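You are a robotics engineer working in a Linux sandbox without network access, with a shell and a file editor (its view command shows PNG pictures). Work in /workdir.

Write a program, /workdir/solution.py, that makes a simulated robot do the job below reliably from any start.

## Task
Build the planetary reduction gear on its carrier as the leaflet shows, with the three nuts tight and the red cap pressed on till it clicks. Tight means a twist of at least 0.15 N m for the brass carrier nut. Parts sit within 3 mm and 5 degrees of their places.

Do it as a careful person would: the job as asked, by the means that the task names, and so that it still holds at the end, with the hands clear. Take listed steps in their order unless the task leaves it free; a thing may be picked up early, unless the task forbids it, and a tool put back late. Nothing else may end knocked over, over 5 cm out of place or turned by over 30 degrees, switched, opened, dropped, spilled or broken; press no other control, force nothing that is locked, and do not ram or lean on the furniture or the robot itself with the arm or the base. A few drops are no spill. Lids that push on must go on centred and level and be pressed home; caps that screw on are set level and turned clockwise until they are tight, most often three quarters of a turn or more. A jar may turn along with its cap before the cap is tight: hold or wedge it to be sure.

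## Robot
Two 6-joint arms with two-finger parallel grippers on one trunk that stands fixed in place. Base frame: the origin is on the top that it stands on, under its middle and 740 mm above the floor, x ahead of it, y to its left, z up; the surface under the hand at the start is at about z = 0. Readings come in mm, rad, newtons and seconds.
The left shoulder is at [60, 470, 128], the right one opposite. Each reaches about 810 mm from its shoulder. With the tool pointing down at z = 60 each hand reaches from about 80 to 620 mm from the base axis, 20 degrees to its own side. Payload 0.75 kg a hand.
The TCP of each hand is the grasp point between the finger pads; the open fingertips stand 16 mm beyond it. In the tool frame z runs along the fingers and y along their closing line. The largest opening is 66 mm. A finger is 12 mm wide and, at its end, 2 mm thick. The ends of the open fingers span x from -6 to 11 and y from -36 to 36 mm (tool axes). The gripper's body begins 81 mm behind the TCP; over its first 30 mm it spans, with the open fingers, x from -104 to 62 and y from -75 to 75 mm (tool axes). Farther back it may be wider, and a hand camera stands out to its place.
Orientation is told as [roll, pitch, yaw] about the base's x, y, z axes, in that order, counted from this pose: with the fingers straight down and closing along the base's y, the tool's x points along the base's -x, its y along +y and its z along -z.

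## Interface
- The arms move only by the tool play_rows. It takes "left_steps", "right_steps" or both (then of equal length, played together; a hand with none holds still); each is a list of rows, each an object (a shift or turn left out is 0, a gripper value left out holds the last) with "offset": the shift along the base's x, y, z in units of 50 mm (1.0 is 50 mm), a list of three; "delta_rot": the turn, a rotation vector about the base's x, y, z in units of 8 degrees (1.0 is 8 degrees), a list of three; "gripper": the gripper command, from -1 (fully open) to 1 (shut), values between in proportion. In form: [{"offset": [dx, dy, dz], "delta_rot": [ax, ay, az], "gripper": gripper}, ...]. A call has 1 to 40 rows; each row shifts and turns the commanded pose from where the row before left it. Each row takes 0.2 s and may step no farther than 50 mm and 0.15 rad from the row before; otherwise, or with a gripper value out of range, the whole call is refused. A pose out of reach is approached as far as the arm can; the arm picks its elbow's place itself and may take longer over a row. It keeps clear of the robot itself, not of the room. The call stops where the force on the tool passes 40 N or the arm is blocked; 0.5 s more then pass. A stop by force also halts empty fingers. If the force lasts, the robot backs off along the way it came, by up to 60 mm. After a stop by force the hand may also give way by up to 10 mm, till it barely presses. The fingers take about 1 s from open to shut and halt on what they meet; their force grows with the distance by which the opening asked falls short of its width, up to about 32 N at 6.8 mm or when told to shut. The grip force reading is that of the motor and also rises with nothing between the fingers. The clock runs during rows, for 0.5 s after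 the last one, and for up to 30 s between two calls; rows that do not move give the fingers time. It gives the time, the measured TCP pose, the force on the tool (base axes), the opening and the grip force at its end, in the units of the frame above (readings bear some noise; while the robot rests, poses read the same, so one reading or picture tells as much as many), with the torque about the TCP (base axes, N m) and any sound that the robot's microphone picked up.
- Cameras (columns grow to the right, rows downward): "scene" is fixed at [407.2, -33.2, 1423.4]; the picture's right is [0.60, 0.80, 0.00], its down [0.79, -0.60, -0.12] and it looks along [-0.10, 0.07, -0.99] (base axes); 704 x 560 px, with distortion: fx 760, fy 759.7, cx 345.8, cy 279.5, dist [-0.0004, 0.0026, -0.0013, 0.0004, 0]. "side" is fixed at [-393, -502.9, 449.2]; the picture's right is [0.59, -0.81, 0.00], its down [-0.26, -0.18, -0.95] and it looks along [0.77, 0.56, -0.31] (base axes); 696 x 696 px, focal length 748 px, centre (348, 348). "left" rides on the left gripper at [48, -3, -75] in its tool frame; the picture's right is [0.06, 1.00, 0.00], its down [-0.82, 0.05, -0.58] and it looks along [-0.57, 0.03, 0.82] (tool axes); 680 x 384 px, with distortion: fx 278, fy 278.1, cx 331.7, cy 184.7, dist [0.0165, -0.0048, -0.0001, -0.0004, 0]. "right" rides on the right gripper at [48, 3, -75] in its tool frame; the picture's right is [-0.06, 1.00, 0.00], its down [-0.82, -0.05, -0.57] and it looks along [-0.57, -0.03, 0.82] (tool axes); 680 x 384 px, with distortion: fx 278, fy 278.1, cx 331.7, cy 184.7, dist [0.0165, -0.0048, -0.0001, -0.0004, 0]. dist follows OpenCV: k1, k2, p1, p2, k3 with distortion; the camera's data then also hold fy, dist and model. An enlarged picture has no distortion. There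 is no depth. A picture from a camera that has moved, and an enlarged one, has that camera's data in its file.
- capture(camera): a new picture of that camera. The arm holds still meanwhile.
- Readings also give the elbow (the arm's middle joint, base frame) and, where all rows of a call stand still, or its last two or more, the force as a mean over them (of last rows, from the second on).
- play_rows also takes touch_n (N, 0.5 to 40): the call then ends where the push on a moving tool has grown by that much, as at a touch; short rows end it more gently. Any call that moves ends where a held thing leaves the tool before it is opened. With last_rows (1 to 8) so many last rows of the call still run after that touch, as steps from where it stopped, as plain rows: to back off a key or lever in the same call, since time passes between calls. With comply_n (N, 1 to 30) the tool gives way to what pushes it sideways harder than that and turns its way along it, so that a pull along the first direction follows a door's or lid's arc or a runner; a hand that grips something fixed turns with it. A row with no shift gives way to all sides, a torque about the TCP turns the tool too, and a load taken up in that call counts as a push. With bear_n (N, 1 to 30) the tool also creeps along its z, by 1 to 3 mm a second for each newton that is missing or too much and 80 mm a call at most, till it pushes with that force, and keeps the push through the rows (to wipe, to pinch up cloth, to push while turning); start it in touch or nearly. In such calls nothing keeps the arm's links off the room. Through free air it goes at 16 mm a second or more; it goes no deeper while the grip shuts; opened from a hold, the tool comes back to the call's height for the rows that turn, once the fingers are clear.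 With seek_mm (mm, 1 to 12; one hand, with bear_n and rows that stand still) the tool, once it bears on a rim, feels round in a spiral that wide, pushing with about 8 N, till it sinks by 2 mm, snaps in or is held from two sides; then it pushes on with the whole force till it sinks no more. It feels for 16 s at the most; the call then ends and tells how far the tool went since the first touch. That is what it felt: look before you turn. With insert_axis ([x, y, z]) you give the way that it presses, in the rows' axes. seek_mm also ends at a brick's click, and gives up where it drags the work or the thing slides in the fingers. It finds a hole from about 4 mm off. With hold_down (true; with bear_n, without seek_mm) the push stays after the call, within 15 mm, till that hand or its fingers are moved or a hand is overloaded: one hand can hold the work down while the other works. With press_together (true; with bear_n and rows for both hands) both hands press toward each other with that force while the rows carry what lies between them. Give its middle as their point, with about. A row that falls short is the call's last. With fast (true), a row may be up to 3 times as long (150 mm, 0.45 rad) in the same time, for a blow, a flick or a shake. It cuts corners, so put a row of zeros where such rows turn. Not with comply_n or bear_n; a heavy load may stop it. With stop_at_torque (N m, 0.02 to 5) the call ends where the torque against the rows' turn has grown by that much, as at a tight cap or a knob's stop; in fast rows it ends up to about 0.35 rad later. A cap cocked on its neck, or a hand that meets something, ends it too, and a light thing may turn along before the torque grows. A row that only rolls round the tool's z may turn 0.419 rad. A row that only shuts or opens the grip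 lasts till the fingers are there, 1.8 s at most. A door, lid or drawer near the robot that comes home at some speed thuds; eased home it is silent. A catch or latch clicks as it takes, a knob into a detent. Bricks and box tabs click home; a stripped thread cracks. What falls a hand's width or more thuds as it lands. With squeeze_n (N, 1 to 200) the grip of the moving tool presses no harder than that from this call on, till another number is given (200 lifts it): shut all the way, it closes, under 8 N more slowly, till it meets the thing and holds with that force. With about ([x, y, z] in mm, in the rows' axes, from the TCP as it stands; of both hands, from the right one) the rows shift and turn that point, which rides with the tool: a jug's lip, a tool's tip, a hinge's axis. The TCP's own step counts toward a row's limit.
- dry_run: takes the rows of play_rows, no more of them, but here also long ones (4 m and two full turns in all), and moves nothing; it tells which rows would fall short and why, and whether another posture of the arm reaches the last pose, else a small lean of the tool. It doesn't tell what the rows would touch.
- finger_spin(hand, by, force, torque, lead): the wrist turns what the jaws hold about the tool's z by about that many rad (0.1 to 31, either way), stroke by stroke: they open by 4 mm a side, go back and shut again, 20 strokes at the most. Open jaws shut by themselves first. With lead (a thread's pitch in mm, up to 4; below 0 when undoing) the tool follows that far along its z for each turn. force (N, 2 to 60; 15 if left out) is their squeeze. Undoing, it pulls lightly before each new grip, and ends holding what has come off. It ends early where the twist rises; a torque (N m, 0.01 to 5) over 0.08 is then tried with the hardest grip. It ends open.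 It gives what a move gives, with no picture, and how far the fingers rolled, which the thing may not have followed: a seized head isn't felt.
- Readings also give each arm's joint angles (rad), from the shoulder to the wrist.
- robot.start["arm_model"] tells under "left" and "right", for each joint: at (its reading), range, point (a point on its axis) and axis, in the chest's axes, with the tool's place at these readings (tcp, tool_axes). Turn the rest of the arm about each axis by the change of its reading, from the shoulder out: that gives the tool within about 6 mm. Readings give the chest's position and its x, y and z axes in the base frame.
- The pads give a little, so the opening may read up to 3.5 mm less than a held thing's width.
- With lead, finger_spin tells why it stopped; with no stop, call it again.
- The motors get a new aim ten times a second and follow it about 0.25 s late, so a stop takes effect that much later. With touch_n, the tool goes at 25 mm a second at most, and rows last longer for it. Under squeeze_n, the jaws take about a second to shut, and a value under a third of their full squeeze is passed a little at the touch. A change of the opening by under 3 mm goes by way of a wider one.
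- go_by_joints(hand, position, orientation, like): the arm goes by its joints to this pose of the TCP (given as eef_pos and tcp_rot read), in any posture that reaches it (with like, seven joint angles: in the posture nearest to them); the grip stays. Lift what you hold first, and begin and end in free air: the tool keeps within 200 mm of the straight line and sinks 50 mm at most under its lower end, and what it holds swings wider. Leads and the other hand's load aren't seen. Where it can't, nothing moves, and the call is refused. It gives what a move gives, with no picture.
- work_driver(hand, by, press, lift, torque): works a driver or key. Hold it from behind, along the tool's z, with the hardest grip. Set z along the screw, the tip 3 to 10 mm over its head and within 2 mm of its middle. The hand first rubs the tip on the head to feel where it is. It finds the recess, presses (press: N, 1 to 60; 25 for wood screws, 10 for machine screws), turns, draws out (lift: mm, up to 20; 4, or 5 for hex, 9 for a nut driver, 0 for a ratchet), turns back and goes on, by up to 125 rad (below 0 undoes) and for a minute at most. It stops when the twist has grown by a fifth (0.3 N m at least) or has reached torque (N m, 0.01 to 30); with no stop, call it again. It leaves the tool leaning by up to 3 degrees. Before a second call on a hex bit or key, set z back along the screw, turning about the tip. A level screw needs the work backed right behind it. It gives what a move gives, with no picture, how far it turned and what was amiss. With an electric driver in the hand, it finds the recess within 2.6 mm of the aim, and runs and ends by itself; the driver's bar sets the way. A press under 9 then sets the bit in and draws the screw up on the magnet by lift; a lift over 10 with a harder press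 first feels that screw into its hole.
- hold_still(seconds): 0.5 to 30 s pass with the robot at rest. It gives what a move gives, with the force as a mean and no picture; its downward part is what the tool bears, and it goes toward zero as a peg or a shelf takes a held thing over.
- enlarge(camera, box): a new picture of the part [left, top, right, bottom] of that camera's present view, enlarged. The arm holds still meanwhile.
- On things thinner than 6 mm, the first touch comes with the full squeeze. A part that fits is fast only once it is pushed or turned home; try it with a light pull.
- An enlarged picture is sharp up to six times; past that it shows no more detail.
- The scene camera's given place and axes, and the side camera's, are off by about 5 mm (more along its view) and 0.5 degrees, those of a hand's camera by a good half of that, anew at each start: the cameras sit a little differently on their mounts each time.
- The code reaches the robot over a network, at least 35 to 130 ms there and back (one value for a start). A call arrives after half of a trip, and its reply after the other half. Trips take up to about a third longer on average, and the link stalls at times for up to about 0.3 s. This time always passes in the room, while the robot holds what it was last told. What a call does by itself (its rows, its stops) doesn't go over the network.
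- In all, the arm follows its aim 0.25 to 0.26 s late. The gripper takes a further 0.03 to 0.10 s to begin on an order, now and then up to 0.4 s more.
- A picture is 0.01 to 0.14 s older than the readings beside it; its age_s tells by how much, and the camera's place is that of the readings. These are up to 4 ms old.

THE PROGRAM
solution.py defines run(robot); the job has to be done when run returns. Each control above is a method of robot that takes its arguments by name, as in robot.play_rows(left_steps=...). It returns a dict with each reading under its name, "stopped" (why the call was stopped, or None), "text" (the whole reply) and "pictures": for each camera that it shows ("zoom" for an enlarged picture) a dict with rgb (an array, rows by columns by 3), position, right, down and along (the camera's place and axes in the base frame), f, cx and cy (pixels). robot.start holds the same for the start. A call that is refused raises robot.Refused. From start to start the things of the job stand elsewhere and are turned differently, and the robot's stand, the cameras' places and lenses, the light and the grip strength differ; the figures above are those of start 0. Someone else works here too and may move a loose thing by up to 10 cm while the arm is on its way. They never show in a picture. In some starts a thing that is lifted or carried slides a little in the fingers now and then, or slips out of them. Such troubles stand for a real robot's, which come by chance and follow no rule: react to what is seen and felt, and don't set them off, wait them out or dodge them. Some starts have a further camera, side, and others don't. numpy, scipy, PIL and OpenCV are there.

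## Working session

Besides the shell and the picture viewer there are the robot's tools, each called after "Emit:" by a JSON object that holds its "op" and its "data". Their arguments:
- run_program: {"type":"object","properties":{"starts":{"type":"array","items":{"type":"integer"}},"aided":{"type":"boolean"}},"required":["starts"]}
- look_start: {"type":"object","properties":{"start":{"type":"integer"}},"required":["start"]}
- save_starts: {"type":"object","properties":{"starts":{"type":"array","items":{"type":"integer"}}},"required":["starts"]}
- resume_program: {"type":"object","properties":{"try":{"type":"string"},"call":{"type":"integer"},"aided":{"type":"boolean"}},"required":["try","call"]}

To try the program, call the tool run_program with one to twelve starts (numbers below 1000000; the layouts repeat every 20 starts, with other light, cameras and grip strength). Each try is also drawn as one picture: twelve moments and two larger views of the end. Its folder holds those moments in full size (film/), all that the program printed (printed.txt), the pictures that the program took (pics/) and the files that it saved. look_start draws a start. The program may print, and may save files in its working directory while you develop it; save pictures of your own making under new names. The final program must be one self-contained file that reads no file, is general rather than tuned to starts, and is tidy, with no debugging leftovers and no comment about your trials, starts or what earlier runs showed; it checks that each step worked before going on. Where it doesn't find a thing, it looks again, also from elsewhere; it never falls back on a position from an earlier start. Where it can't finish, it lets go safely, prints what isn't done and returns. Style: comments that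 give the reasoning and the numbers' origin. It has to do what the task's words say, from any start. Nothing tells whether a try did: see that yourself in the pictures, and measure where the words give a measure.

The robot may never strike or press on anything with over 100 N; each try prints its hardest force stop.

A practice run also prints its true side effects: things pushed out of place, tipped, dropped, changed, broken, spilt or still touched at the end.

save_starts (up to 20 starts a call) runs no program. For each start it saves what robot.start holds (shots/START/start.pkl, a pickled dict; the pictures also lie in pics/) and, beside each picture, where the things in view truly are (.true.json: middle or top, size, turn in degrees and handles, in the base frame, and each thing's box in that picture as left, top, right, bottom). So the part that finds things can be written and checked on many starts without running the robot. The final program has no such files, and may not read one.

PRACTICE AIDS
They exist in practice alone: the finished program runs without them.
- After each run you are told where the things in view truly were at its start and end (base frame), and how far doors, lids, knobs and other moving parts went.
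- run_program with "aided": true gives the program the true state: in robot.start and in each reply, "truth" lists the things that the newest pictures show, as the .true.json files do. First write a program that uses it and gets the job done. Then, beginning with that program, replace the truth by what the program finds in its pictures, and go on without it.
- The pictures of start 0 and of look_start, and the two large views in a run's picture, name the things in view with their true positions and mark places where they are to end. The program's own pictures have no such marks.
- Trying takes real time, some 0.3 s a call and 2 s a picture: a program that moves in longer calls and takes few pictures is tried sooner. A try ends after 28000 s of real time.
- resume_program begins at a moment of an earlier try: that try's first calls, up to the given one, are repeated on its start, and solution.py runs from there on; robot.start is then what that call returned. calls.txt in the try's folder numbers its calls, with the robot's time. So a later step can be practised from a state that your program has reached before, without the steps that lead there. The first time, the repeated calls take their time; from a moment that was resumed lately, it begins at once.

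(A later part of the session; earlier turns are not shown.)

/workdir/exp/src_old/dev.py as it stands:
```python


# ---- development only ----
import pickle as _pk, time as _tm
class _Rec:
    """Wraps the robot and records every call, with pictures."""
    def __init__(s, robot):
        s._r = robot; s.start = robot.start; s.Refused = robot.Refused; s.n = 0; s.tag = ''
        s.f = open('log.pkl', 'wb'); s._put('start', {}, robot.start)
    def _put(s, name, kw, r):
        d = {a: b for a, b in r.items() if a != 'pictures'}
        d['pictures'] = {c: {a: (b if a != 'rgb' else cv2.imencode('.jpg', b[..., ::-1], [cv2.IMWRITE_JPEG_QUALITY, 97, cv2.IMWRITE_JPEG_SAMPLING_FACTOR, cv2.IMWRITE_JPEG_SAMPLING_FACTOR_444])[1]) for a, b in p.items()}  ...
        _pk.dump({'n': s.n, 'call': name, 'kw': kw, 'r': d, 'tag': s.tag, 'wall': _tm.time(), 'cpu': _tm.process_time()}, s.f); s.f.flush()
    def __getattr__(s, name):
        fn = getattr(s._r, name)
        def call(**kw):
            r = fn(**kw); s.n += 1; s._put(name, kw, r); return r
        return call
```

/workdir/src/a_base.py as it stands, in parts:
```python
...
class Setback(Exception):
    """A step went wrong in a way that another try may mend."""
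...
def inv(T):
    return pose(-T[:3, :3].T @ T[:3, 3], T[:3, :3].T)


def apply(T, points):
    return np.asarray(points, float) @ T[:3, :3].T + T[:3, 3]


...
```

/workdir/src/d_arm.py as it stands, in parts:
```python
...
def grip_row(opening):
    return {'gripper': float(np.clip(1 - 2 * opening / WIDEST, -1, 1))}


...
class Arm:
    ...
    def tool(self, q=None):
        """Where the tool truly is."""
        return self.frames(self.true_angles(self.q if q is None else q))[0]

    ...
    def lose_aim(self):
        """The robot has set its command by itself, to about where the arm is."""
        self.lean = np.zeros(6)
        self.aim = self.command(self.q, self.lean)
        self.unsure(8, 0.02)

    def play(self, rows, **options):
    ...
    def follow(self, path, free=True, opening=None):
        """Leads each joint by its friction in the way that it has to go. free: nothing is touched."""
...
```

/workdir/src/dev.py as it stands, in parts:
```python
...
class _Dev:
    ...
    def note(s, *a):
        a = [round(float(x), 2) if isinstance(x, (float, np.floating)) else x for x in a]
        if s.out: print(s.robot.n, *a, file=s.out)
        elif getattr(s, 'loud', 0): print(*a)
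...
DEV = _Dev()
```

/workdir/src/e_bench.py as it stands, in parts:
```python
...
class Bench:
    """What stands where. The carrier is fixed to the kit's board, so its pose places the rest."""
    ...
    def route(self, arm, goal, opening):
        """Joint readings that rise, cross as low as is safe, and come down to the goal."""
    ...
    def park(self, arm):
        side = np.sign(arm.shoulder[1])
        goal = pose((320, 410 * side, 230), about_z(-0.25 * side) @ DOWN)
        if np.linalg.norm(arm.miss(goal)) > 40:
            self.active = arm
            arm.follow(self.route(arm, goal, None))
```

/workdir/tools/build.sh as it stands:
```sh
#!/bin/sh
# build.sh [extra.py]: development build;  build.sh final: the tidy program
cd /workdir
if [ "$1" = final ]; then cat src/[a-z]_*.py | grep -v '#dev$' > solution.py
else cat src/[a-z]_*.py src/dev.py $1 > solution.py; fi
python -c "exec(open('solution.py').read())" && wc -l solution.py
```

```bash
cd /workdir; cat src/g_find.py
```

```text
# --------------------------------------------------------------------------------------------
# Finding loose parts: each way in which each kind can rest is tried against the picture
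# --------------------------------------------------------------------------------------------

class Sighting:
    """A Fit of a kind, in the base frame."""

    def __init__(self, kind, view, fit):
        self.kind, self.view, self.T = kind, view, view.T @ fit.T
        self.score, self.share, self.quality = fit.score, fit.share, fit.quality
        self.middle = apply(self.T, kind.middle)
        # Clutter matches a quarter of any outline by chance; the rest counts by its length (mm).
        self.worth = (self.quality - 0.25) * math.sqrt(fit.length / view.scale(self.middle))


def resting_doubt(kind, T, shift, height, tilt, yaw):
    """The covariance of a part at T that can slide and turn on what it lies on."""
    return spread((shift, shift, height), (tilt, tilt, yaw), inv(pose(apply(T, kind.middle))) @ T)


def lying(kind, bearing):
    """The turn of a part that lies on its side with its top this way, and its middle's height."""
    R = about_z(bearing) @ about_y(np.pi / 2)
    return (R @ about_y(0.09) @ about_z(30 * DEG), 10.4) if kind is NUT else (R, kind.radius)  # on flange and flat


def leaning(kind, tilt, downhill, level):
    """The turn of a flat part that has the lowest point of its rim at this level, and its middle's height."""
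    return turn(tilt * np.cross(Z, downhill)), level + kind.radius * math.sin(tilt) + kind.height / 2 * math.cos(tilt)


def rests(bench, kind, point, oddness):
    """The kind's poses over a point. oddness 0: upright; 1: lying, upside down, off its peg or half
    off the board; 2: propped up on anything."""
    outside, levels = bench.past_edge(point), bench.levels(point, 16)
    compass = [bench.ground[:3, :3] @ polar(1, k * 45 * DEG) for k in range(8)]
    ways = []  # the turn, and the height of the middle
    if oddness == (kind in PEGGED):
        ways += [(np.eye(3), level + kind.height / 2) for level in levels]
    if oddness == 0 and kind in PEGGED and outside < 0:
        ways.append((np.eye(3), PEG_TOP + kind.height / 2))
    if oddness == 1 and kind.radius < 12:
        count = 24 if kind is NUT else 16 if kind in (PIN, CAP) else 10
        for k in range(count):
            R, height = lying(kind, k / count * np.pi * (1 if kind.reversible else 2))
            ways += [(R, level + height) for level in levels]
        if not kind.reversible:
            ways += [(DOWN, level + kind.height / 2) for level in levels]
    elif oddness == 1 and -kind.radius < outside < kind.radius + 15:
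        for out in compass:
            if bench.past_edge(point + 10 * out) - bench.past_edge(point - 10 * out) > 12:
                for foot in (1.85, 1.35, 1.05, 0.88):  # from its lower rim to the board's edge, in radii
                    ways.append(leaning(kind, math.asin(min(BOARD_TOP / (foot * kind.radius), 0.75)), out, 0))
    elif oddness == 2 and kind.radius > 12:
        tilts = (0.1, 0.2, 0.35) if kind.radius > 40 else (0.22, 0.45, 0.7)
        ways += [leaning(kind, tilt, out, level) for tilt in tilts for out in compass for level in levels]
    return [pose(np.r_[point[:2], height] - R @ kind.middle, R) for R, height in ways]


def slid(view, kind, T, reach):
    """The best place for a part within reach (mm) of T at the same height, and its score."""
    middle = apply(T, kind.middle)
    scale = view.scale(middle)
    score, shift = view.slide(kind.shape, inv(view.T) @ T, reach * scale, 2 + int(scale > 3.5))
    return score, moved(T, view.place(view.pixel(middle) + shift, middle[2]) - middle)


def spins(kind, T, always=False):
    """T turned about its axis, in steps over one tooth or side."""
    count = {COVER: 24, NUT: 5}.get(kind, 4) if kind.turns and (always or abs(T[2, 2]) > 0.3) else 1
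    return [T @ pose(R=about_z(2 * np.pi * (k - count // 2) / count / max(kind.turns, 1))) for k in range(count)]


def fitted(view, kind, T):
    """Fits a loose part that has been placed to a few pixels."""
    T = max((slid(view, kind, spun, 2.5) for spun in spins(kind, T)), key=lambda found: found[0])[1]
    height, tilt = (1.0, 0.01) if abs(T[2, 2]) > 0.995 else (0.7, 0.04) if abs(T[2, 2]) < 0.2 else (1.5, 0.15)
    doubt = resting_doubt(kind, T, 3, height, tilt, 0.15)
    return Sighting(kind, view, view.fit(kind.shape, inv(view.T) @ T, doubt, 4))


def streak(view, centre, reach):
    """A polished pin that lies mirrors the lamps in streaks, which run its length and stop at its ends.
    Tells how clearly such streaks show within reach of centre, and the pin's pose if they are its."""
    step, half, found = 0.7, reach + 24, []
    gray = np.sqrt(cv2.cvtColor(view.rgb, cv2.COLOR_RGB2GRAY) + np.float32(8))
    gray = cv2.GaussianBlur(gray, (0, 0), 0.55 * view.scale(centre))
    lens = np.array([[view.f, 0, view.centre[0]], [0, view.f, view.centre[1]], [0, 0, 1]])
    grid, rim = np.array([[step, 0, -half], [0, step, -half], [0, 0, 1]]), int(24 / step)

    def mean(image, length, width):
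        return cv2.blur(image, tuple(2 * int(mm / step / 2) + 1 for mm in (length, width)))

    for T in (pose(centre, about_z(k * 6 * DEG)) for k in range(30)):  # as seen from above, with the pin along the rows
        flat, blind = (cv2.warpPerspective(image, lens @ (inv(view.T) @ T)[:3, [0, 1, 3]] @ grid, (int(2 * half / step),) * 2,
                                           flags=cv2.WARP_INVERSE_MAP | cv2.INTER_LINEAR, borderValue=1) for image in (gray, view.blind))
        along, across = (cv2.Scharr(flat, cv2.CV_32F, *d, scale=1 / 32 / step) for d in ((1, 0), (0, 1)))
        wall, piece = mean(across, 28, 0), mean(across, 3, 0)
        power, contrast = mean(wall * wall, 0, 12) + 1e-6, mean(np.abs(wall), 0, 12) + 1e-6
        alike = [mean(wall * np.roll(piece, int(mm / step), 1), 0, 12) / power for mm in (-14, 14, -20, 20)]
        ends = np.clip(np.minimum(*alike[:2]).clip(0, 1) - np.maximum(*np.abs(alike[2:])), 0, 1)
        straight = power / mean(along * along + across * across + 0.01, 28, 12)
        ridged = 1 - (mean(wall, 0, 12) / contrast) ** 2  # not just a step
        clear = ends * straight * ridged * power / (power + 0.25) * (mean(np.float32(blind), 38, 12) < 0.1)
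        merit = (clear * np.minimum(clear, 0.4) * contrast)[rim:-rim, rim:-rim]
        v, u = np.array(np.unravel_index(merit.argmax(), merit.shape)) + rim
        shade = mean(flat, 28, 1.5)[:, u]  # 5 mm from its middle line, it mirrors its own shadow
        middle = min(range(v - 6, v + 7), key=lambda row: shade[row - 7] + shade[row + 7])
        found.append((merit.max(), clear[v, u], T @ pose(grid @ (u, middle, 1) - Z)))
    _, clear, T = max(found, key=lambda f: f[0])
    return clear, T @ pose((-PIN.height / 2, 0, -4.5), about_y(np.pi / 2))


def lying_pins(bench, view, point, reach):
    """Sightings by their streaks, as little of the outline may show."""
    found = []
    for clear, T in (streak(view, np.r_[point[:2], level + 10.5], reach) for level in bench.levels(point, 16)):
        if clear > 0.3:
            fit = view.fit(PIN.shape, inv(view.T) @ T, resting_doubt(PIN, T, 0.4, 0.3, 0.01, 0.03), 4)
            fit.quality = max(fit.quality, (2 * clear + fit.score) / 3)
            found.append(Sighting(PIN, view, fit))
    return found


def right_colour(sighting):
    """The cap is red, and the other small parts are not."""
    view, middle = sighting.view, sighting.middle
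    u, v = np.clip(view.pixel(middle), 0, view.size - 1).astype(int)
    half = int(6 * view.scale(middle))
    red = np.median(redness(view.rgb[max(v - half, 0):v + half + 1, max(u - half, 0):u + half + 1]))
    return red > 1.5 if sighting.kind is CAP else red < 2.5


def plausible(bench, sighting):
    """Whether it has the right colour, and rests on something without being sunk in it."""
    kind, view, middle = sighting.kind, sighting.view, sighting.middle
    points = apply(sighting.T, kind.points)
    if abs(sighting.T[2, 2]) < 0.3:  # a part that lies rests on a flat of its side, within its radius
        points = points + 1.5 * Z
    if not right_colour(sighting) or bench.is_mirage(sighting) or gaps(bench.furniture(), points).min() < -3.5:
        return False
    if kind.radius > 12 and sighting.T[:3, 2] @ unit(view.T[:3, 3] - middle) < 0.4:
        return False  # a disc seen edge on would match any straight line
    on_print = bench.past_edge(view.place(view.pixel(middle), BOARD_TOP), bench.LABEL) < 6
    if sighting.quality < 0.55 and on_print or sighting.quality < 0.45 and bench.over_carrier(middle):
        return False  # there, clutter matches more than it does elsewhere
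    lowest = points[:, 2].argmin()
    levels = bench.levels(middle, 4) + bench.levels(points[lowest], 4) * int(0.3 < sighting.T[2, 2] < 0.998)
    levels += [PEG_TOP] * int(kind in PEGGED)
    return np.abs(np.array(levels) - points[lowest, 2]).min() < 4


def candidates(bench, view, kind, points, reach, oddness):
    """Sightings of a kind within reach of the points."""
    tries, found = [], []
    for point in points:
        scored = sorted((slid(view, kind, T, reach) for T in rests(bench, kind, point, oddness)), key=lambda t: -t[0])
        tries += [(score, T) for score, T in scored[:4] if score > 0.28]
    for _, T in sorted(tries, key=lambda t: -t[0]):
        if sum(np.linalg.norm(s.middle - apply(T, kind.middle)) < 14 for s in found) < 4:
            found.append(fitted(view, kind, T))
    if kind is PIN and oddness == 1:
        found += [s for point in points for s in lying_pins(bench, view, point, reach)]
    return [s for s in found if s.share > (0.3 if kind.radius > 40 else 0.7) and plausible(bench, s)]


def rivals(kind):
    """The other kinds that a part could be taken for."""
    return [other for other in KIT if other is not kind and (other.radius > 40) == (kind.radius > 40)]


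def identify(bench, view, kinds, point, reach=12, expected=None):
    """The best account of what a close picture shows near a point; None if there is no good one.
    expected: the pose in which the first kind was last seen there."""
    found = [] if expected is None else [fitted(view, kinds[0], slid(view, kinds[0], expected, reach)[1])]
    for oddness in range(3):
        if oddness < 2 or all(s.quality < 0.6 for s in found):
            fresh = [s for kind in kinds for s in candidates(bench, view, kind, [point], reach, oddness)]
            found = sorted(found + [s for s in fresh if not overlaps(bench, s)], key=lambda s: -s.worth)
    DEV.found(view, 'identify', found)  #dev
    if not found:
        return None
    # A polished pin mirrors the board, and so hides much of its outline.
    needed = 0.3 if found[0].kind is PIN else 0.4
    as_expected = expected is not None and found[0].kind is kinds[0] and np.linalg.norm(found[0].middle - point) < 4
    return found[0] if found[0].quality > needed - 0.07 * as_expected else None


def hide(view, bench, arm=None, but=None):
    """Tells a picture what of the assembly, and of this arm's load, can hide a thing from it."""
    things = [(part.kind.shape, part.T) for part in bench.seated() if part is not but]
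    things += [(CARRIER, bench.carrier)] * int(but is not CARRIER)
    view.hiders = [(shape, inv(view.T) @ T) for shape, T in things]
    if arm and arm.held:
        view.hiders.append((arm.held.shape, inv(arm.mount) @ arm.hold))


def cover_up(view, kind, T):
    """Keeps the edges of a part that is accounted for out of further searches."""
    C = inv(view.T) @ T
    if apply(C, kind.points)[:, 2].min() > 20:
        mask = view.silhouette(apply(C, kind.points), 3)
        if kind is ANNULUS:
            gap = [view.silhouette(apply(C, circle(53, z))) for z in (0, 19)]
            mask &= ~(gap[0] & gap[1])
        view.ignore(mask)


def mute_board(bench, view):
    (x0, y0), (x1, y1) = bench.BOARD
    board = Shape().block([(x0, y0), (x1, y0), (x1, y1), (x0, y1)], 0, BOARD_TOP, 150)
    view.mute(board, bench.ground, int(2.5 * view.scale(view.place(view.size / 2, 0))))


def cover_known(bench, view, over_carrier=False):
    """over_carrier: a part may have fallen on the assembly, so only its edges are kept out."""
    hide(view, bench)
    mute_board(bench, view)
    for part in bench.parts + bench.sockets:
        if part.seat and over_carrier:
            view.mute(part.kind.shape, part.T, 2)
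        else:
            cover_up(view, part.kind, part.T)
    hulls = [apply(bench.leaflet @ bench.LEAN, lattice((0,), np.array([-0.5, 0.5]) * bench.leaflet_width, (0, 90)))]
    if over_carrier:
        view.mute(CARRIER, bench.carrier, 2)
    else:
        hulls += [at + lattice((-7, 7), (-7, 7), (DISC_TOP, 90)) for at in [np.zeros(3)] + STUDS]
        hulls += [np.vstack([circle(66, 27), circle(66, DISC_TOP)]), lattice((-69, 69), (-69, 69), (12, 21))]
    for points in hulls:
        P = apply(inv(view.T) @ bench.ground, points)
        if P[:, 2].min() > 20:
            view.ignore(view.silhouette(P, 2))


def unrest(view, point):
    """For each pixel, how far (mm) it is from a patch with edges of most directions."""
    scale = view.scale(point)
    window = (2 * int(13 * scale) + 1,) * 2
    amounts = np.sort([cv2.blur(np.float32(layer > 90), window) for layer in view.direction_maps(2)], axis=0)
    return cv2.distanceTransform((amounts[2] < 0.012 / scale).astype(np.uint8), cv2.DIST_L2, 3) / scale


def proposals(bench, view, kinds, oddness):
    """What a wide picture seems to show besides the known things."""
    middle, found = view.place(view.size / 2, 15), []
    calm = unrest(view, middle)
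    for kind in kinds:
        step = 40 if kind.radius > 40 else 24
        axis = np.arange(-260, 261, step)
        grid = middle + lattice(axis, axis, (0,))
        uv = view.pixel(grid)
        u, v = np.clip(uv, 0, view.size - 1).astype(int).T
        near = (np.abs(uv - np.c_[u, v]) < step).all(1) & (calm[v, u] < step / 2 + kind.radius * (kind is ANNULUS))
        found += candidates(bench, view, kind, [p for p in grid[near] if bench.within(p)], 0.6 * step, oddness)
    edges = view.direction_maps(2).max(0) > 90
    for s in found:  # print and folded cloth have edges all round what seems a part; real ones stand free
        P, scale = apply(inv(view.T) @ s.T, s.kind.points), view.scale(s.middle)
        s.worth -= 4 * edges[view.silhouette(P, int(10 * scale)) & ~view.silhouette(P, int(3 * scale))].mean()
    return [s for s in found if s.quality > 0.2]


def overlaps(bench, sighting):
    """Whether a known thing stands there. A small part may lie within the annulus, or on the assembly."""
    for part in bench.parts + bench.sockets:
        apart = np.linalg.norm((part.middle - sighting.middle)[:2])
        small, large = sorted((part.kind, sighting.kind), key=lambda kind: kind.radius)
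        inside = large is ANNULUS and small is not ANNULUS and apart < 56 - 0.7 * small.radius
        if part.seat:
            sunk = gaps(part.solids(), apply(sighting.T, sighting.kind.points)).min() < -3.5
            if sunk and not part.kind.turns or part.kind is sighting.kind and np.linalg.norm(part.middle - sighting.middle) < 9:
                return True
        elif not inside and apart < large.radius + 0.6 * small.radius:
            return True
    return False


def go_and_look(bench, point, distance, size, yaws=(0, 2.9, -2.9)):
    """A picture of a point from above, by the nearer arm that can; None if neither can."""
    for arm in sorted(bench.arms, key=lambda arm: np.linalg.norm(point - arm.shoulder)):
        T = vantage(bench, arm, point, distance, yaws)
        if T is not None:
            with contextlib.suppress(Shortfall):
                bench.travel(arm, T, WIDEST)
                return look(arm, point, size)
    return None


def find_leaflet(bench):
    """By its foot and its sides; it is an A3 sheet."""
    right, left = -210 * Y, 210 * Y
    up = apply(bench.LEAN, 200 * Z)
    sheet = Shape().line(right, left, 60).line(right, right + up, 40).line(left, left + up, 40)
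    for distance in (360, 300):
        view = go_and_look(bench, apply(bench.ground @ bench.leaflet, up / 3), distance, 600, (0,))
        if view:
            mute_board(bench, view)
            fits = []
            for y in range(-120, 121, 10):
                T = inv(view.T) @ bench.ground @ bench.leaflet @ pose((12, y, 0))
                _, shift = view.slide(sheet, T, 12 * view.f / T[2, 3], 1)
                T = view.T @ T
                T = inv(view.T) @ pose(view.place(view.pixel(T[:3, 3]) + shift, 0), T[:3, :3])
                fits.append(view.fit(sheet, T, spread((2, 2, 0.3), (0.002, 0.02, 0.02)), 3))
            fit = max(fits, key=lambda fit: fit.score)
            T = inv(bench.ground) @ view.T @ fit.T
            DEV.note('leaflet', 'v%d' % view.n, fit.score, fit.share, T[:3, 3], turn_vector(T[:3, :3]) / DEG, np.array([f.score for f in fits]))  #dev
            if fit.score > 0.5:
                bench.leaflet, bench.leaflet_width = pose(T[:3, 3] * (1, 1, 0), about_z(heading(T[:, 0]))), 420
                return


def take_stock(bench, points, yaws=(0, 2.9, -2.9), over_carrier=False, close_looks=14):
    """Looks down on the points and enters the parts that were missing."""
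    views = [view for view in (go_and_look(bench, point, 280, 185, yaws) for point in points) if view]
    for view in views:
        cover_known(bench, view, over_carrier)

    def enter(sighting):
        bench.enter(sighting.kind, sighting.T)
        DEV.found(sighting.view, 'enter', [sighting])  #dev
        for view in views:
            cover_up(view, sighting.kind, sighting.T)

    # Large parts go first, as their teeth and holes pass for small ones; then what is plain to see.
    for large in (True, False):
        kinds = [kind for kind in bench.missing() if (kind.radius > 40) == large]
        for s in sorted((s for view in views for s in proposals(bench, view, kinds, 0)), key=lambda s: -s.worth):
            if s.quality > 0.62 and s.kind in bench.missing() and not overlaps(bench, s):
                enter(s)
    # What is left is faint, or lies oddly. The likeliest places get a close look.
    kinds, tried = [kind for kind in bench.missing() if kind is not SOCKET], []
    found = [s for view in views for oddness in (0, 1) for s in proposals(bench, view, kinds, oddness)] if kinds else []
    for s in sorted(found, key=lambda s: -s.worth):
        if len(tried) < close_looks and s.kind in bench.missing() and not overlaps(bench, s) \
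                and all(np.linalg.norm((s.middle - point)[:2]) > 18 for point in tried):
            tried.append(s.middle)
            DEV.found(s.view, 'doubtful', [s])  #dev
            distance = 150 + s.kind.radius if bench.past_edge(s.middle) < 80 else 280  # farther out, unknown things stand
            view = go_and_look(bench, s.middle, distance, 50 + 1.5 * s.kind.radius)
            if view:
                cover_known(bench, view, over_carrier)
                seen = identify(bench, view, [s.kind] + rivals(s.kind), s.middle, expected=s.T if s.T[2, 2] > 0.99 else None)
                if seen and seen.kind in bench.missing():
                    enter(seen)


def tiles(bench, shift=(0, 0), margin=0):
    """Points whose pictures overlap and cover the board with 70 mm round it, row by row."""
    points = []
    for row, y in enumerate(np.array([-105, -315] + [-460] * margin + [105, 315] + [460] * margin) + shift[1]):
        xs = np.arange(-105 - 100 * margin, 300 if abs(y) > 200 else 200, 100) + shift[0]
        points += [apply(bench.ground, (x, y, 15)) for x in (xs[::-1] if row % 2 else xs)]
    return points


def search(bench, kind, near=None):
    """Looks for a missing part: round where it was, then everywhere, then from other sides."""
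    rounds = [(tiles(bench), (0, 2.9, -2.9), False), (tiles(bench, (50, 0), 1), (1.0, -1.0, 2.1, -2.1), True)]
    if near is not None:
        near = np.r_[near[:2], 15]
        rounds.insert(0, ([near - 55 * X, near + 55 * X], (0, 2.9, -2.9), bench.over_carrier(near, 40)))
    for points, yaws, over_carrier in rounds:
        if kind not in bench.missing():
            return
        take_stock(bench, points, yaws, over_carrier)
```

```bash
cd /workdir; cat src/h_plan.py
```

```text
# --------------------------------------------------------------------------------------------
# Planning: which hand takes a part and how, and whether it has to be set down on the way
# --------------------------------------------------------------------------------------------

class Seat:
    """A part's place on the carrier, and the heights above it at which the part may catch.

    guide: the kind that it slides over, which has some play of its own.
    floor: how high over the disc the fingertips stop; a flat ring slides the rest by itself."""

    def __init__(self, kind, at, height, catches, guide=None, floor=0.7):
        self.kind, self.at, self.height, self.catches = kind, np.array(at, float), height, catches
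        self.guide, self.floor = guide, DISC_TOP + floor

    def phase(self, bench):
        """The turn that the part must have on the carrier; None if any will do."""
        def meshed(gear):
            T = inv(bench.carrier) @ gear.T
            if gear.kind is SUN:  # a tooth of one faces a gap of the other
                line = heading(self.at)
                return line + np.pi + np.pi / 16 - (heading(T[:, 0]) - line) * 20 / 16
            line = heading(T[:, 3])
            return line + np.pi / 52 + (heading(T[:, 0]) - line - np.pi) * 16 / 52

        if self.kind in (PLANET, ANNULUS):
            phases = np.array([meshed(gear) for gear in bench.seated(SUN if self.kind is PLANET else PLANET)])
            return float(np.angle(np.exp(1j * self.kind.turns * phases).sum())) / self.kind.turns
        return 0.0 if self.kind is COVER else None

    def poses(self, bench):
        at, phase = self.at, self.phase(bench)
        for guide in bench.seated(self.guide) if self.guide else []:
            offset = (apply(inv(bench.carrier), guide.middle) - self.at) * (1, 1, 0)
            if np.linalg.norm(offset) < 3:
                at = self.at + 0.7 * offset  # it is measured to a third of its play
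        count = 72 if phase is None else self.kind.turns
        return [bench.carrier @ pose(at + self.height * Z, about_z((phase or 0) + 2 * np.pi * k / count)) for k in range(count)]


THREAD_START = 36.0  # the height at which a nut that is put on its stud comes to rest
LEAFLET = [*(Seat(PIN, at, -10, (10,)) for at in PINS),
           Seat(THRUST, (0, 0, 0), 0.5, (48,), floor=6),  # the pins and studs crowd the fingers
           *(Seat(WASHER, at, 0.5, (25.5,), PIN) for at in PINS),
           *(Seat(CAGE, at, 3.5, (22.5,), PIN) for at in PINS),
           Seat(SUN, (0, 0, 0), 3.5, (45,)),
           *(Seat(PLANET, at, 3.5, (22.5, 16), CAGE) for at in PINS),
           Seat(ANNULUS, (0, 0, 0), 0.5, (19,)),
           Seat(COVER, (0, 0, 0), 19.8, (22.4, 17.7, 6)),
           *(Seat(NUT, at, THREAD_START, (6.4,)) for at in STUDS),
           Seat(CAP, (0, 0, 0), 40, (8,))]


def cheapest(options, dear, allowed=lambda *option: True):
    """The least total and its option. Each option begins with a first part of its cost; the rest
    is dear to work out, so that is done only while the option can still win."""
    queue = [(option[0], k, False) for k, option in enumerate(options) if np.isfinite(option[0])]
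    heapq.heapify(queue)
    while queue and np.isfinite(queue[0][0]):
        cost, k, complete = heapq.heappop(queue)
        if not complete:
            heapq.heappush(queue, (cost + dear(*options[k][1:]), k, True))
        elif allowed(*options[k][1:]):
            return cost, options[k][1:]
    return np.inf, None


def effort(bench, arm, G):
    """A cost for a stretched arm, a tilted tool, and a pose like one that has failed."""
    cost = arm.strain(G) + math.acos(min(-G[2, 2], 1.0)) ** 2
    for step in (step_between(G, failed) for failed in bench.spurned):
        cost += 3 * math.exp(-step[:3] @ step[:3] / 40 ** 2 - step[3:] @ step[3:] / 0.5 ** 2)
    return cost


def crowding(solids, G, opening):
    """A cost for what stands close to the hand. Fingertips may just brush the surface below."""
    room = gaps(solids, apply(G, hand_points(opening)))
    return np.inf if room.min() < -1.4 else float(2 * np.exp(-room / 2.5).sum())


def upward(G):
    """The steepest way off a part that keeps it midway between the fingers."""
    return unit(Z - G[2, 1] * G[:3, 1])


def raised(G, height):
    """G moved upward till the open hand is above this height."""
    return moved(G, max(height - apply(G, hand_points(WIDEST))[:, 2].min(), 0) * Z)


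def lookout(bench, part, G):
    """Where the hand stands for a last look at a part that it is to take at G."""
    clear = DISC_TOP + 54 if bench.over_carrier(G[:3, 3], 25) else 54
    return raised(G @ pose(-15 * Z), max(clear, apply(part.T, part.kind.points)[:, 2].max() + 20))


def slant_of(hold):
    """The angle (rad) between the fingers and a part in them: 0 if they come from its top."""
    return np.pi / 2 if abs(hold[1, 2]) > 0.7 else math.atan2(hold[0, 2], -hold[2, 2])


@functools.cache
def grips(kind, steep):
    """Poses of the tool in a part's axes. If the part lies, its y has to be level."""
    if not steep:
        spins_ = (0, np.pi)
    elif kind in (PLANET, NUT):  # on two pairs of teeth, or on two flats
        spins_ = (np.arange(kind.turns) + 0.5 * (kind is PLANET)) * 2 * np.pi / kind.turns
    else:
        spins_ = np.arange(24) * 15 * DEG
    found = []
    for slant in np.arange(-20, 20) * 9 * DEG:
        across = abs(math.sin(slant))  # a slanted fingertip hangs one corner lower
        # A nut is held on the axis that the wrist turns about, the annulus by its rim.
        point = TIP * Z if kind is NUT and not slant else TIP - 1.5 * across * Z - 61 * Y * (kind is ANNULUS)
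        for R in (about_z(spin) @ about_y(slant) @ DOWN for spin in spins_):
            found.append(pose((kind.hold_height + 3 * across) * Z - R @ point, R))
    for R in (np.array([way * Y, way * Z, X]).T for way in (-1, 1) if not steep):  # by its two ends
        found.append(pose(kind.middle + (kind.radius - 1.5) * X - R @ TIP, R))
    return np.array(found)


def grasps(part):
    """Poses of the tool on a part, no more than 56 degrees from upright, and the holds that they give."""
    kind, T = part.kind, part.T
    steep = bool(abs(T[2, 2]) > 0.6)
    if not (kind.turns and steep):
        T = pose(T[:3, 3], about_z(heading(T[:, 2])) @ about_y(math.acos(np.clip(T[2, 2], -1, 1))))
    ends = [T] + [T @ pose(kind.height * Z, DOWN)] * int(kind.reversible and T[2, 2] < 0.6)
    found = [(G, inv(G) @ end) for end in ends for G in end @ grips(kind, steep) if G[2, 2] < -0.55]
    # A small, tall part can be taken at a greater slant than it is fitted with, and be set down first.
    most = np.inf if T[2, 2] < 0.6 else 1.0 if kind.radius < 30 and kind.height > 10 else kind.slant + 0.01
    return [(G, hold) for G, hold in found if abs(slant_of(hold)) < most]


def best_grasp(bench, parts, arms, bias, onward=lambda arm, hold: 0):
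    """The cost, and (part, arm, tool's pose, hold, opening). bias and onward add to the cost."""
    solids, options = {part: bench.solids(without=part) for part in parts}, []
    for part in parts:
        for G, hold in grasps(part):
            for arm in arms if np.isfinite(bias(G, hold)) else []:
                cost, width = effort(bench, arm, G) + bias(G, hold), part.kind.span(hold)
                options += [(cost, part, arm, G, hold, width + 14), (cost + 0.7, part, arm, G, hold, width + 8)]

    def dear(part, arm, G, hold, opening):
        cost = crowding(solids[part], G, opening) + 0.3 * arm.strain(lookout(bench, part, G))
        return cost + onward(arm, hold) if np.isfinite(cost) else cost

    return cheapest(options, dear, lambda part, arm, G, *_: bench.permits(arm, lookout(bench, part, G), G))


def clear_spots(bench, arm, kind):
    """Some flat, free places that this arm reaches, and the arm that fits the parts too; with a cost."""
    def reach(other, point):
        return other.strain(pose(point + 30 * Z, about_z(heading(point - other.shoulder)) @ DOWN))

    solids, spots = bench.solids(), []
    radius = max(kind.radius + 10, 36)
    probe = np.vstack([circle(r, 6) for r in np.arange(radius, 0, -12)])
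    for point in bench.carrier[:3, 3] * (1, 1, 0) + lattice(np.arange(-200, 181, 20), np.arange(-220, 241, 20), (0,)):
        levels = bench.levels(point, kind.radius + 12)
        # The hand has to turn clear of the pole and of the arms' bases.
        if len(levels) == 1 and np.linalg.norm(point) > 150 and not any(other.near_base(point) for other in bench.arms):
            point = point + levels[0] * Z
            spots.append((reach(arm, point) + reach(bench.fitter, point), point))
    chosen = []
    for cost, point in sorted(spots, key=lambda spot: spot[0]):
        if np.isfinite(cost) and len(chosen) < 6 and all(np.linalg.norm(point - other) > 55 for _, other in chosen) \
                and not bench.over_carrier(point, 60) and gaps(solids, point + probe).min() > 4:
            chosen.append((reach(bench.fitter, point), point))
    return chosen


def placing(kind, T, hold, floor):
    """The tool's pose that has a part at T, and how far above it the fingertips have to stay."""
    G = T @ inv(hold)
    return G, max(floor - apply(G, finger_points(kind.span(hold), (0,)))[..., 2].min(), 0)


def best_put(bench, arm, seat, hold, spots, fit=True):
    """The cost, and (the part's next pose, the height of the surface there; None in its seat)."""
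    kind, solids, options = seat.kind, bench.solids(), []
    slant = slant_of(hold)

    def distant(other):  # the longer the arm's stretch, the less exact it is, above all under load
        return (9 if kind.turns else 3) * (np.linalg.norm(bench.carrier[:3, 3] - other.shoulder) / 600) ** 2

    def offer(cost, T, level):
        G, lift = placing(kind, T, hold, seat.floor if level is None else level + 0.5)
        if kind is NUT and level is None:  # the wrist needs room for the first turn
            cost += 0.5 * (arm.solve(G)[5] + 2.2) ** 2 * (arm.solve(G)[5] > -2.2)
        options.append((cost + effort(bench, arm, G), T, level, moved(G, lift * Z)))

    if fit and abs(slant) < kind.slant + 0.1:
        for T in seat.poses(bench):
            offer(distant(arm) + 4 * slant ** 2, T, None)
    detour = 5 if arm is bench.fitter else 2.5  # a hand gains little by passing a part to itself
    for quarters in range(-2, 3):  # upright, or part of the way there
        pitch = slant - quarters * np.pi / 2
        if abs(pitch) < 1.0 and (quarters == 0 or kind.radius < 12):
            for yaw in np.arange(12) * 30 * DEG:
                R = about_z(yaw) @ about_y(pitch) @ DOWN @ hold[:3, :3]
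                R = align(R[:, 2], unit(R[:, 2] * ((1, 1, 0) if quarters % 2 else Z))) @ R
                base = -(R @ kind.middle) * (1, 1, 0) - (kind.points @ R[2]).min() * Z
                for cost, spot in spots:
                    offer(detour + cost + distant(bench.fitter) + 5 * abs(quarters), pose(spot + base, R), spot[2])

    def dear(T, level, G):
        cost = crowding(solids, G, kind.span(hold) + 6) + 0.3 * arm.strain(raised(G, 54 if level is not None else DISC_TOP + 54))
        if T[2, 2] < 0.6 and np.isfinite(cost):  # it must be possible to turn it further from there
            limit = math.acos(max(T[2, 2], -1)) - 0.5
            further = best_grasp(bench, [Part(kind, T)], bench.arms, lambda _, new: 0 if abs(slant_of(new)) < limit else np.inf)
            cost += min(max(further[0] - 1, 0), 9)
        return cost

    cost, best = cheapest(options, dear)
    return cost, best and best[:2]


def plan(bench, seat):
    """The grasp that brings one of the loose parts to the seat most easily."""
    spots = {arm: clear_spots(bench, arm, seat.kind) for arm in bench.arms}
    known = {}

    def quarters(_, hold):  # the least that the rest can cost
        return 5 * math.ceil((abs(slant_of(hold)) - 1.0) / (np.pi / 2))

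    def onward(arm, hold):
        key = arm, round(slant_of(hold), 2), seat.kind.span(hold)
        if key not in known:
            known[key] = best_put(bench, arm, seat, hold, spots[arm])[0] - quarters(None, hold)
        return known[key]

    parts = [part for part in bench.parts if part.kind is seat.kind and not part.seat]
    cost, grasp = best_grasp(bench, parts, bench.arms, quarters, onward)
    if grasp is None:
        raise Trouble(f'no hand can get at the {seat.kind.name}' if parts else f'no {seat.kind.name} is to be found')
    DEV.note('plan', seat.kind.name, cost, grasp[0].middle, grasp[1].side)  #dev
    return grasp[:4]
```

```bash
cd /workdir; ls view | head -40; ls runs/018_start77/pics | head -40; grep -n "leaflet" runs/018_start77/out.txt | cut -c1-120
```

```text
a.png
b.png
leaf.png
m1.png
m2.png
parts.png
q24.npy
q4.npy
000_left.json
000_left.png
000_right.json
000_right.png
000_scene.json
000_scene.png
000_side.json
000_side.png
003_zoom.json
003_zoom.png
006_zoom.json
006_zoom.png
009_zoom.json
009_zoom.png
012_zoom.json
012_zoom.png
014_zoom.json
014_zoom.png
017_zoom.json
017_zoom.png
019_zoom.json
019_zoom.png
022_zoom.json
022_zoom.png
024_zoom.json
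024_zoom.png
027_zoom.json
027_zoom.png
029_zoom.json
029_zoom.png
032_zoom.json
032_zoom.png
036_zoom.json
036_zoom.png
038_zoom.json
038_zoom.png
041_zoom.json
041_zoom.png
043_zoom.json
043_zoom.png
21:44 leaflet v44 0.88 0.77 [239.56 -11.8    0.35] [-0.06 -1.29 -1.01] [0.52 0.52 0.44 0.45 0.44 0.55 0.54 0.54 0.6  0.8
```

View /workdir/view/leaf.png

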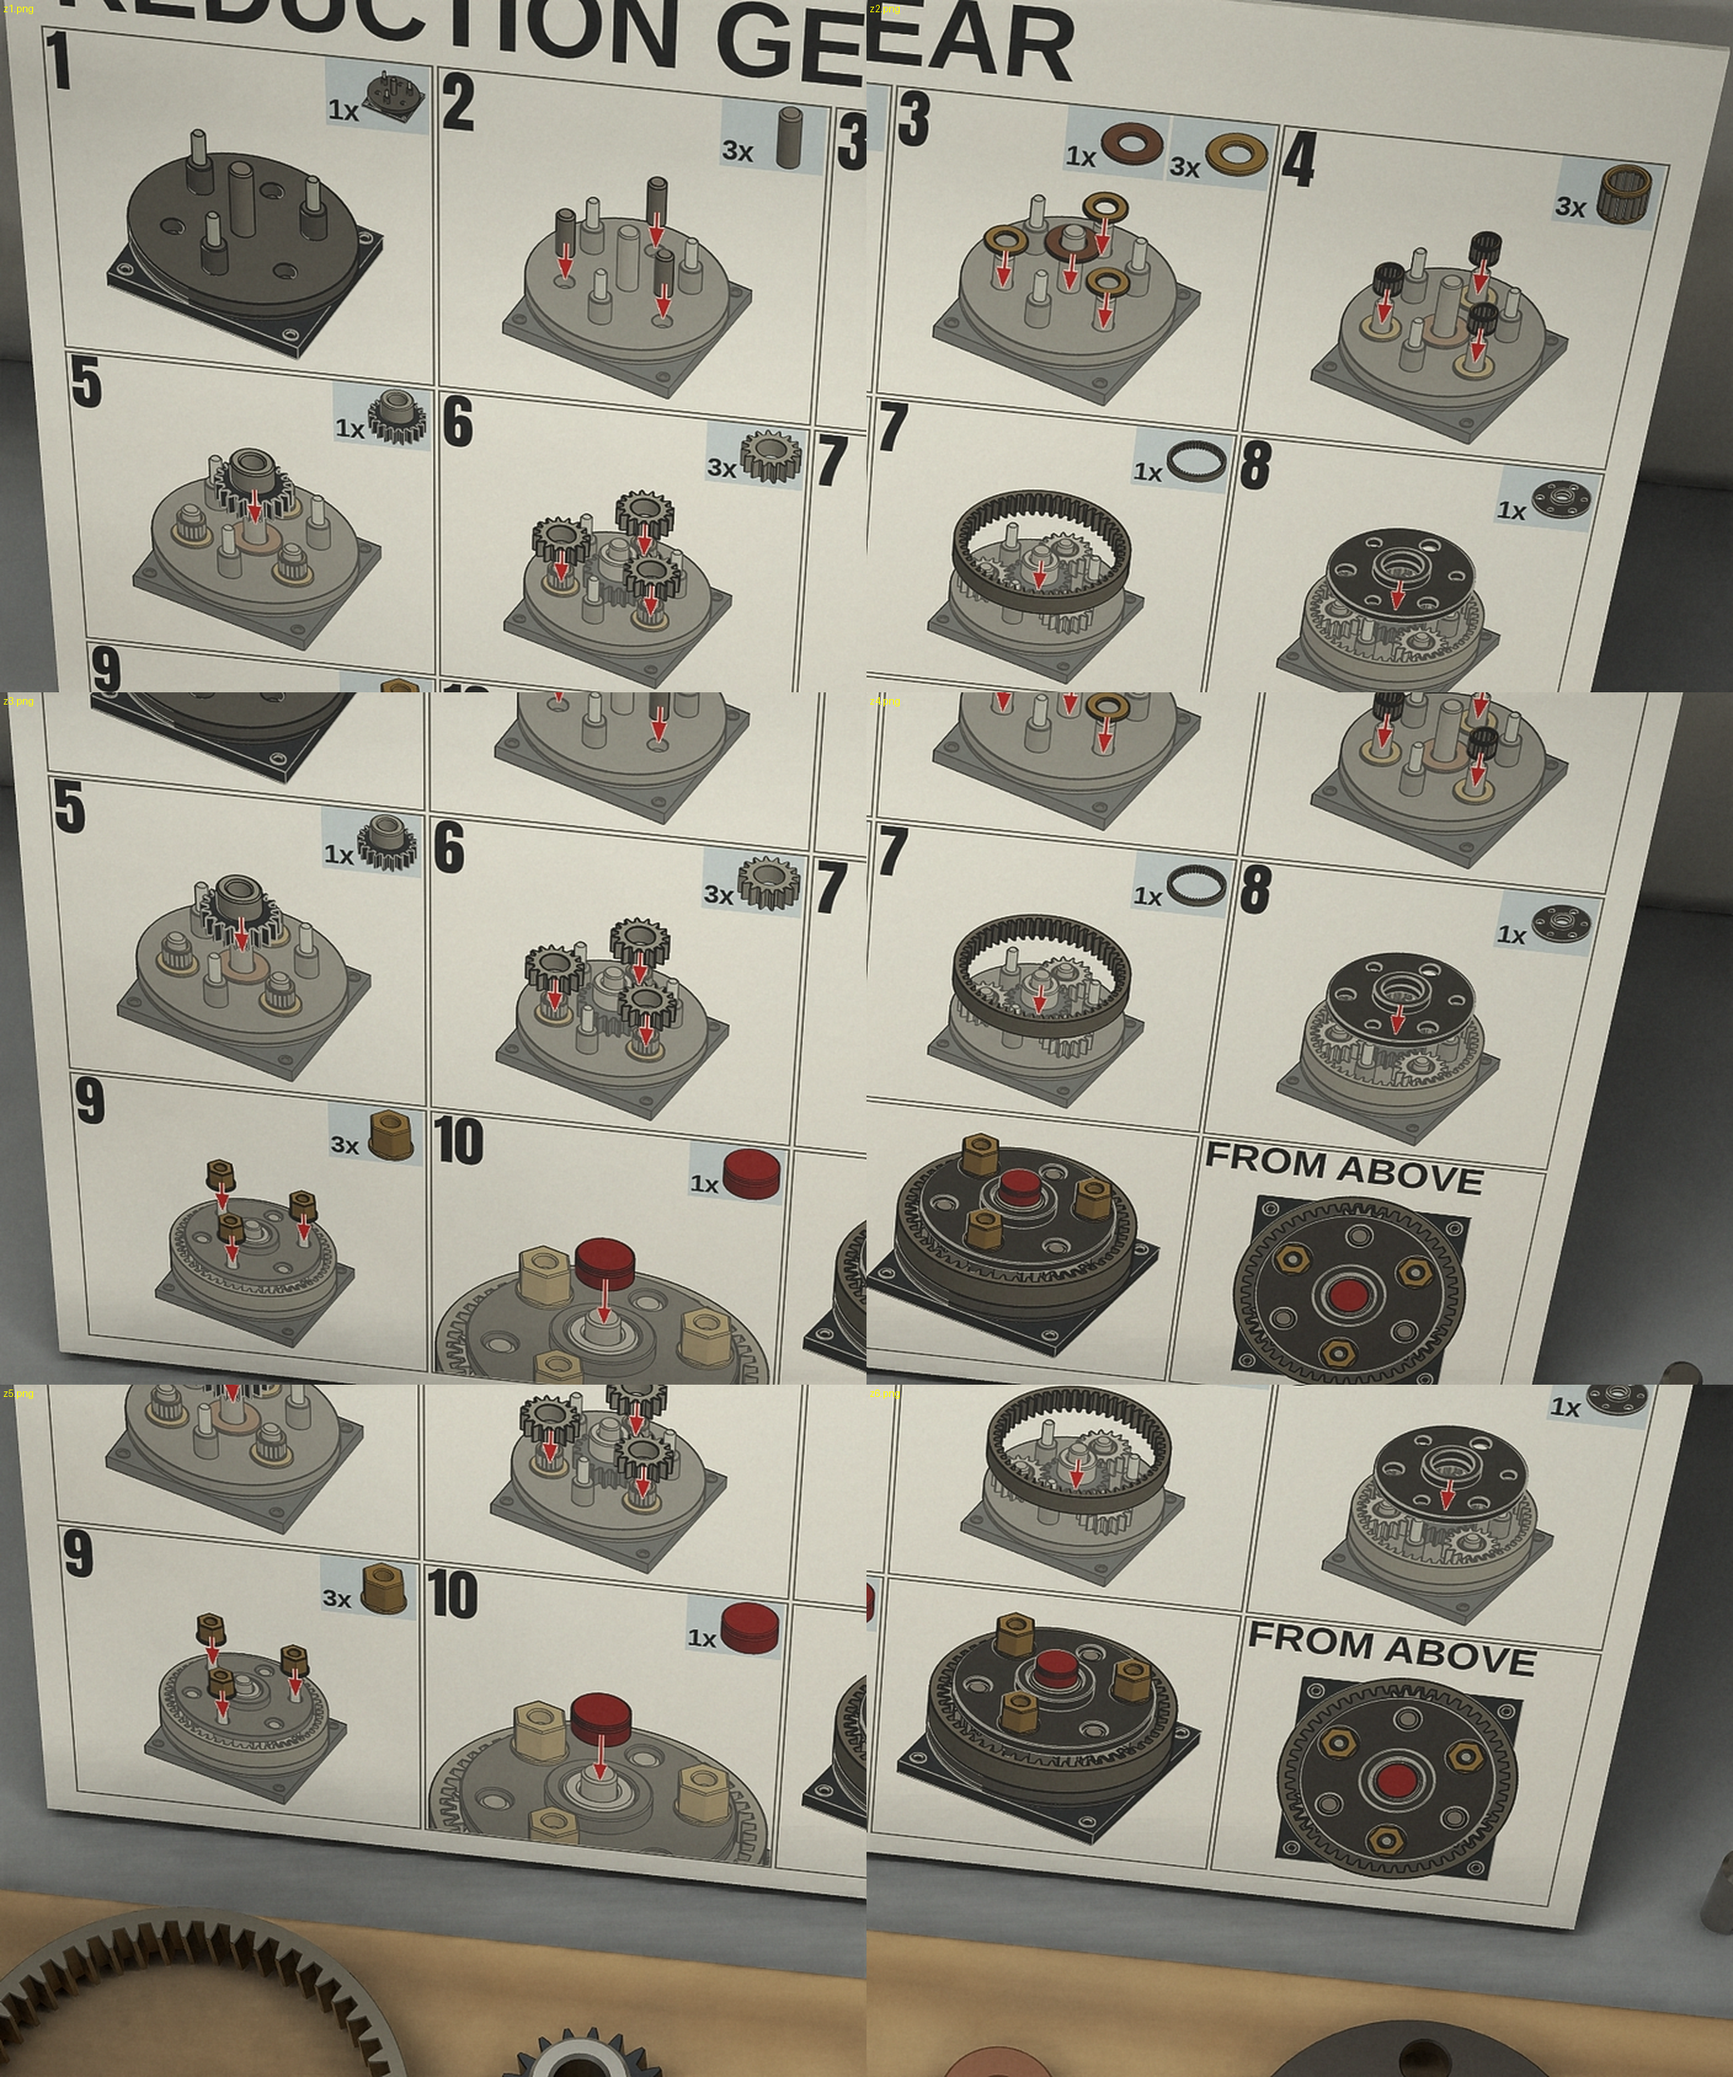

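```bash
cd /workdir; cat > /tmp/x_drop.py <<'EOF'

# ---- development only: lets go of parts in mid-carry to exercise the recovery ----
import random as _random, os as _os
_rng = _random.Random(_os.getcwd())
_travel, _dropped = Bench.travel, set()
DROP_P = 0.35
def _travel_and_drop(self, arm, goal, opening=None):
    if arm.held and DEV.robot.tag not in _dropped and _rng.random() < DROP_P:
        _dropped.add(DEV.robot.tag)
        for other in self.arms:
            if other is not arm: self.park(other)
        self.active = arm
        path = self.route(arm, goal, opening)
        k = _rng.randrange(1, len(path) + 1); play = arm.play
        def cut(rows, **options):
            del arm.play
            j = min(k, len(rows) - 1)
            rows = rows[:j] + [dict(rows[j], **grip_row(min(66, arm.width + 7)))] + (rows[j + 1:] + [{}] * 3)[:3]
            for first in range(0, len(rows), 40): play(rows[first:first + 40])
            play([grip_row(0)])
            arm.lose_aim()
            DEV.note('FORCED DROP', arm.held.name, k, len(path), apply(inv(self.carrier), apply(arm.tool() @ arm.hold, arm.held.middle)), arm.width)
            raise Setback('forced drop of the ' + arm.held.name)
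        arm.play = cut
        arm.follow(path)
    _travel(self, arm, goal, opening)
Bench.travel = _travel_and_drop
EOF
tools/build.sh /tmp/x_drop.py; df -h /workdir | tail -1; du -sh runs
```

```text
2451 solution.py
/dev/vda        252G  4.5G   77G   6% /
2.9G	runs
```

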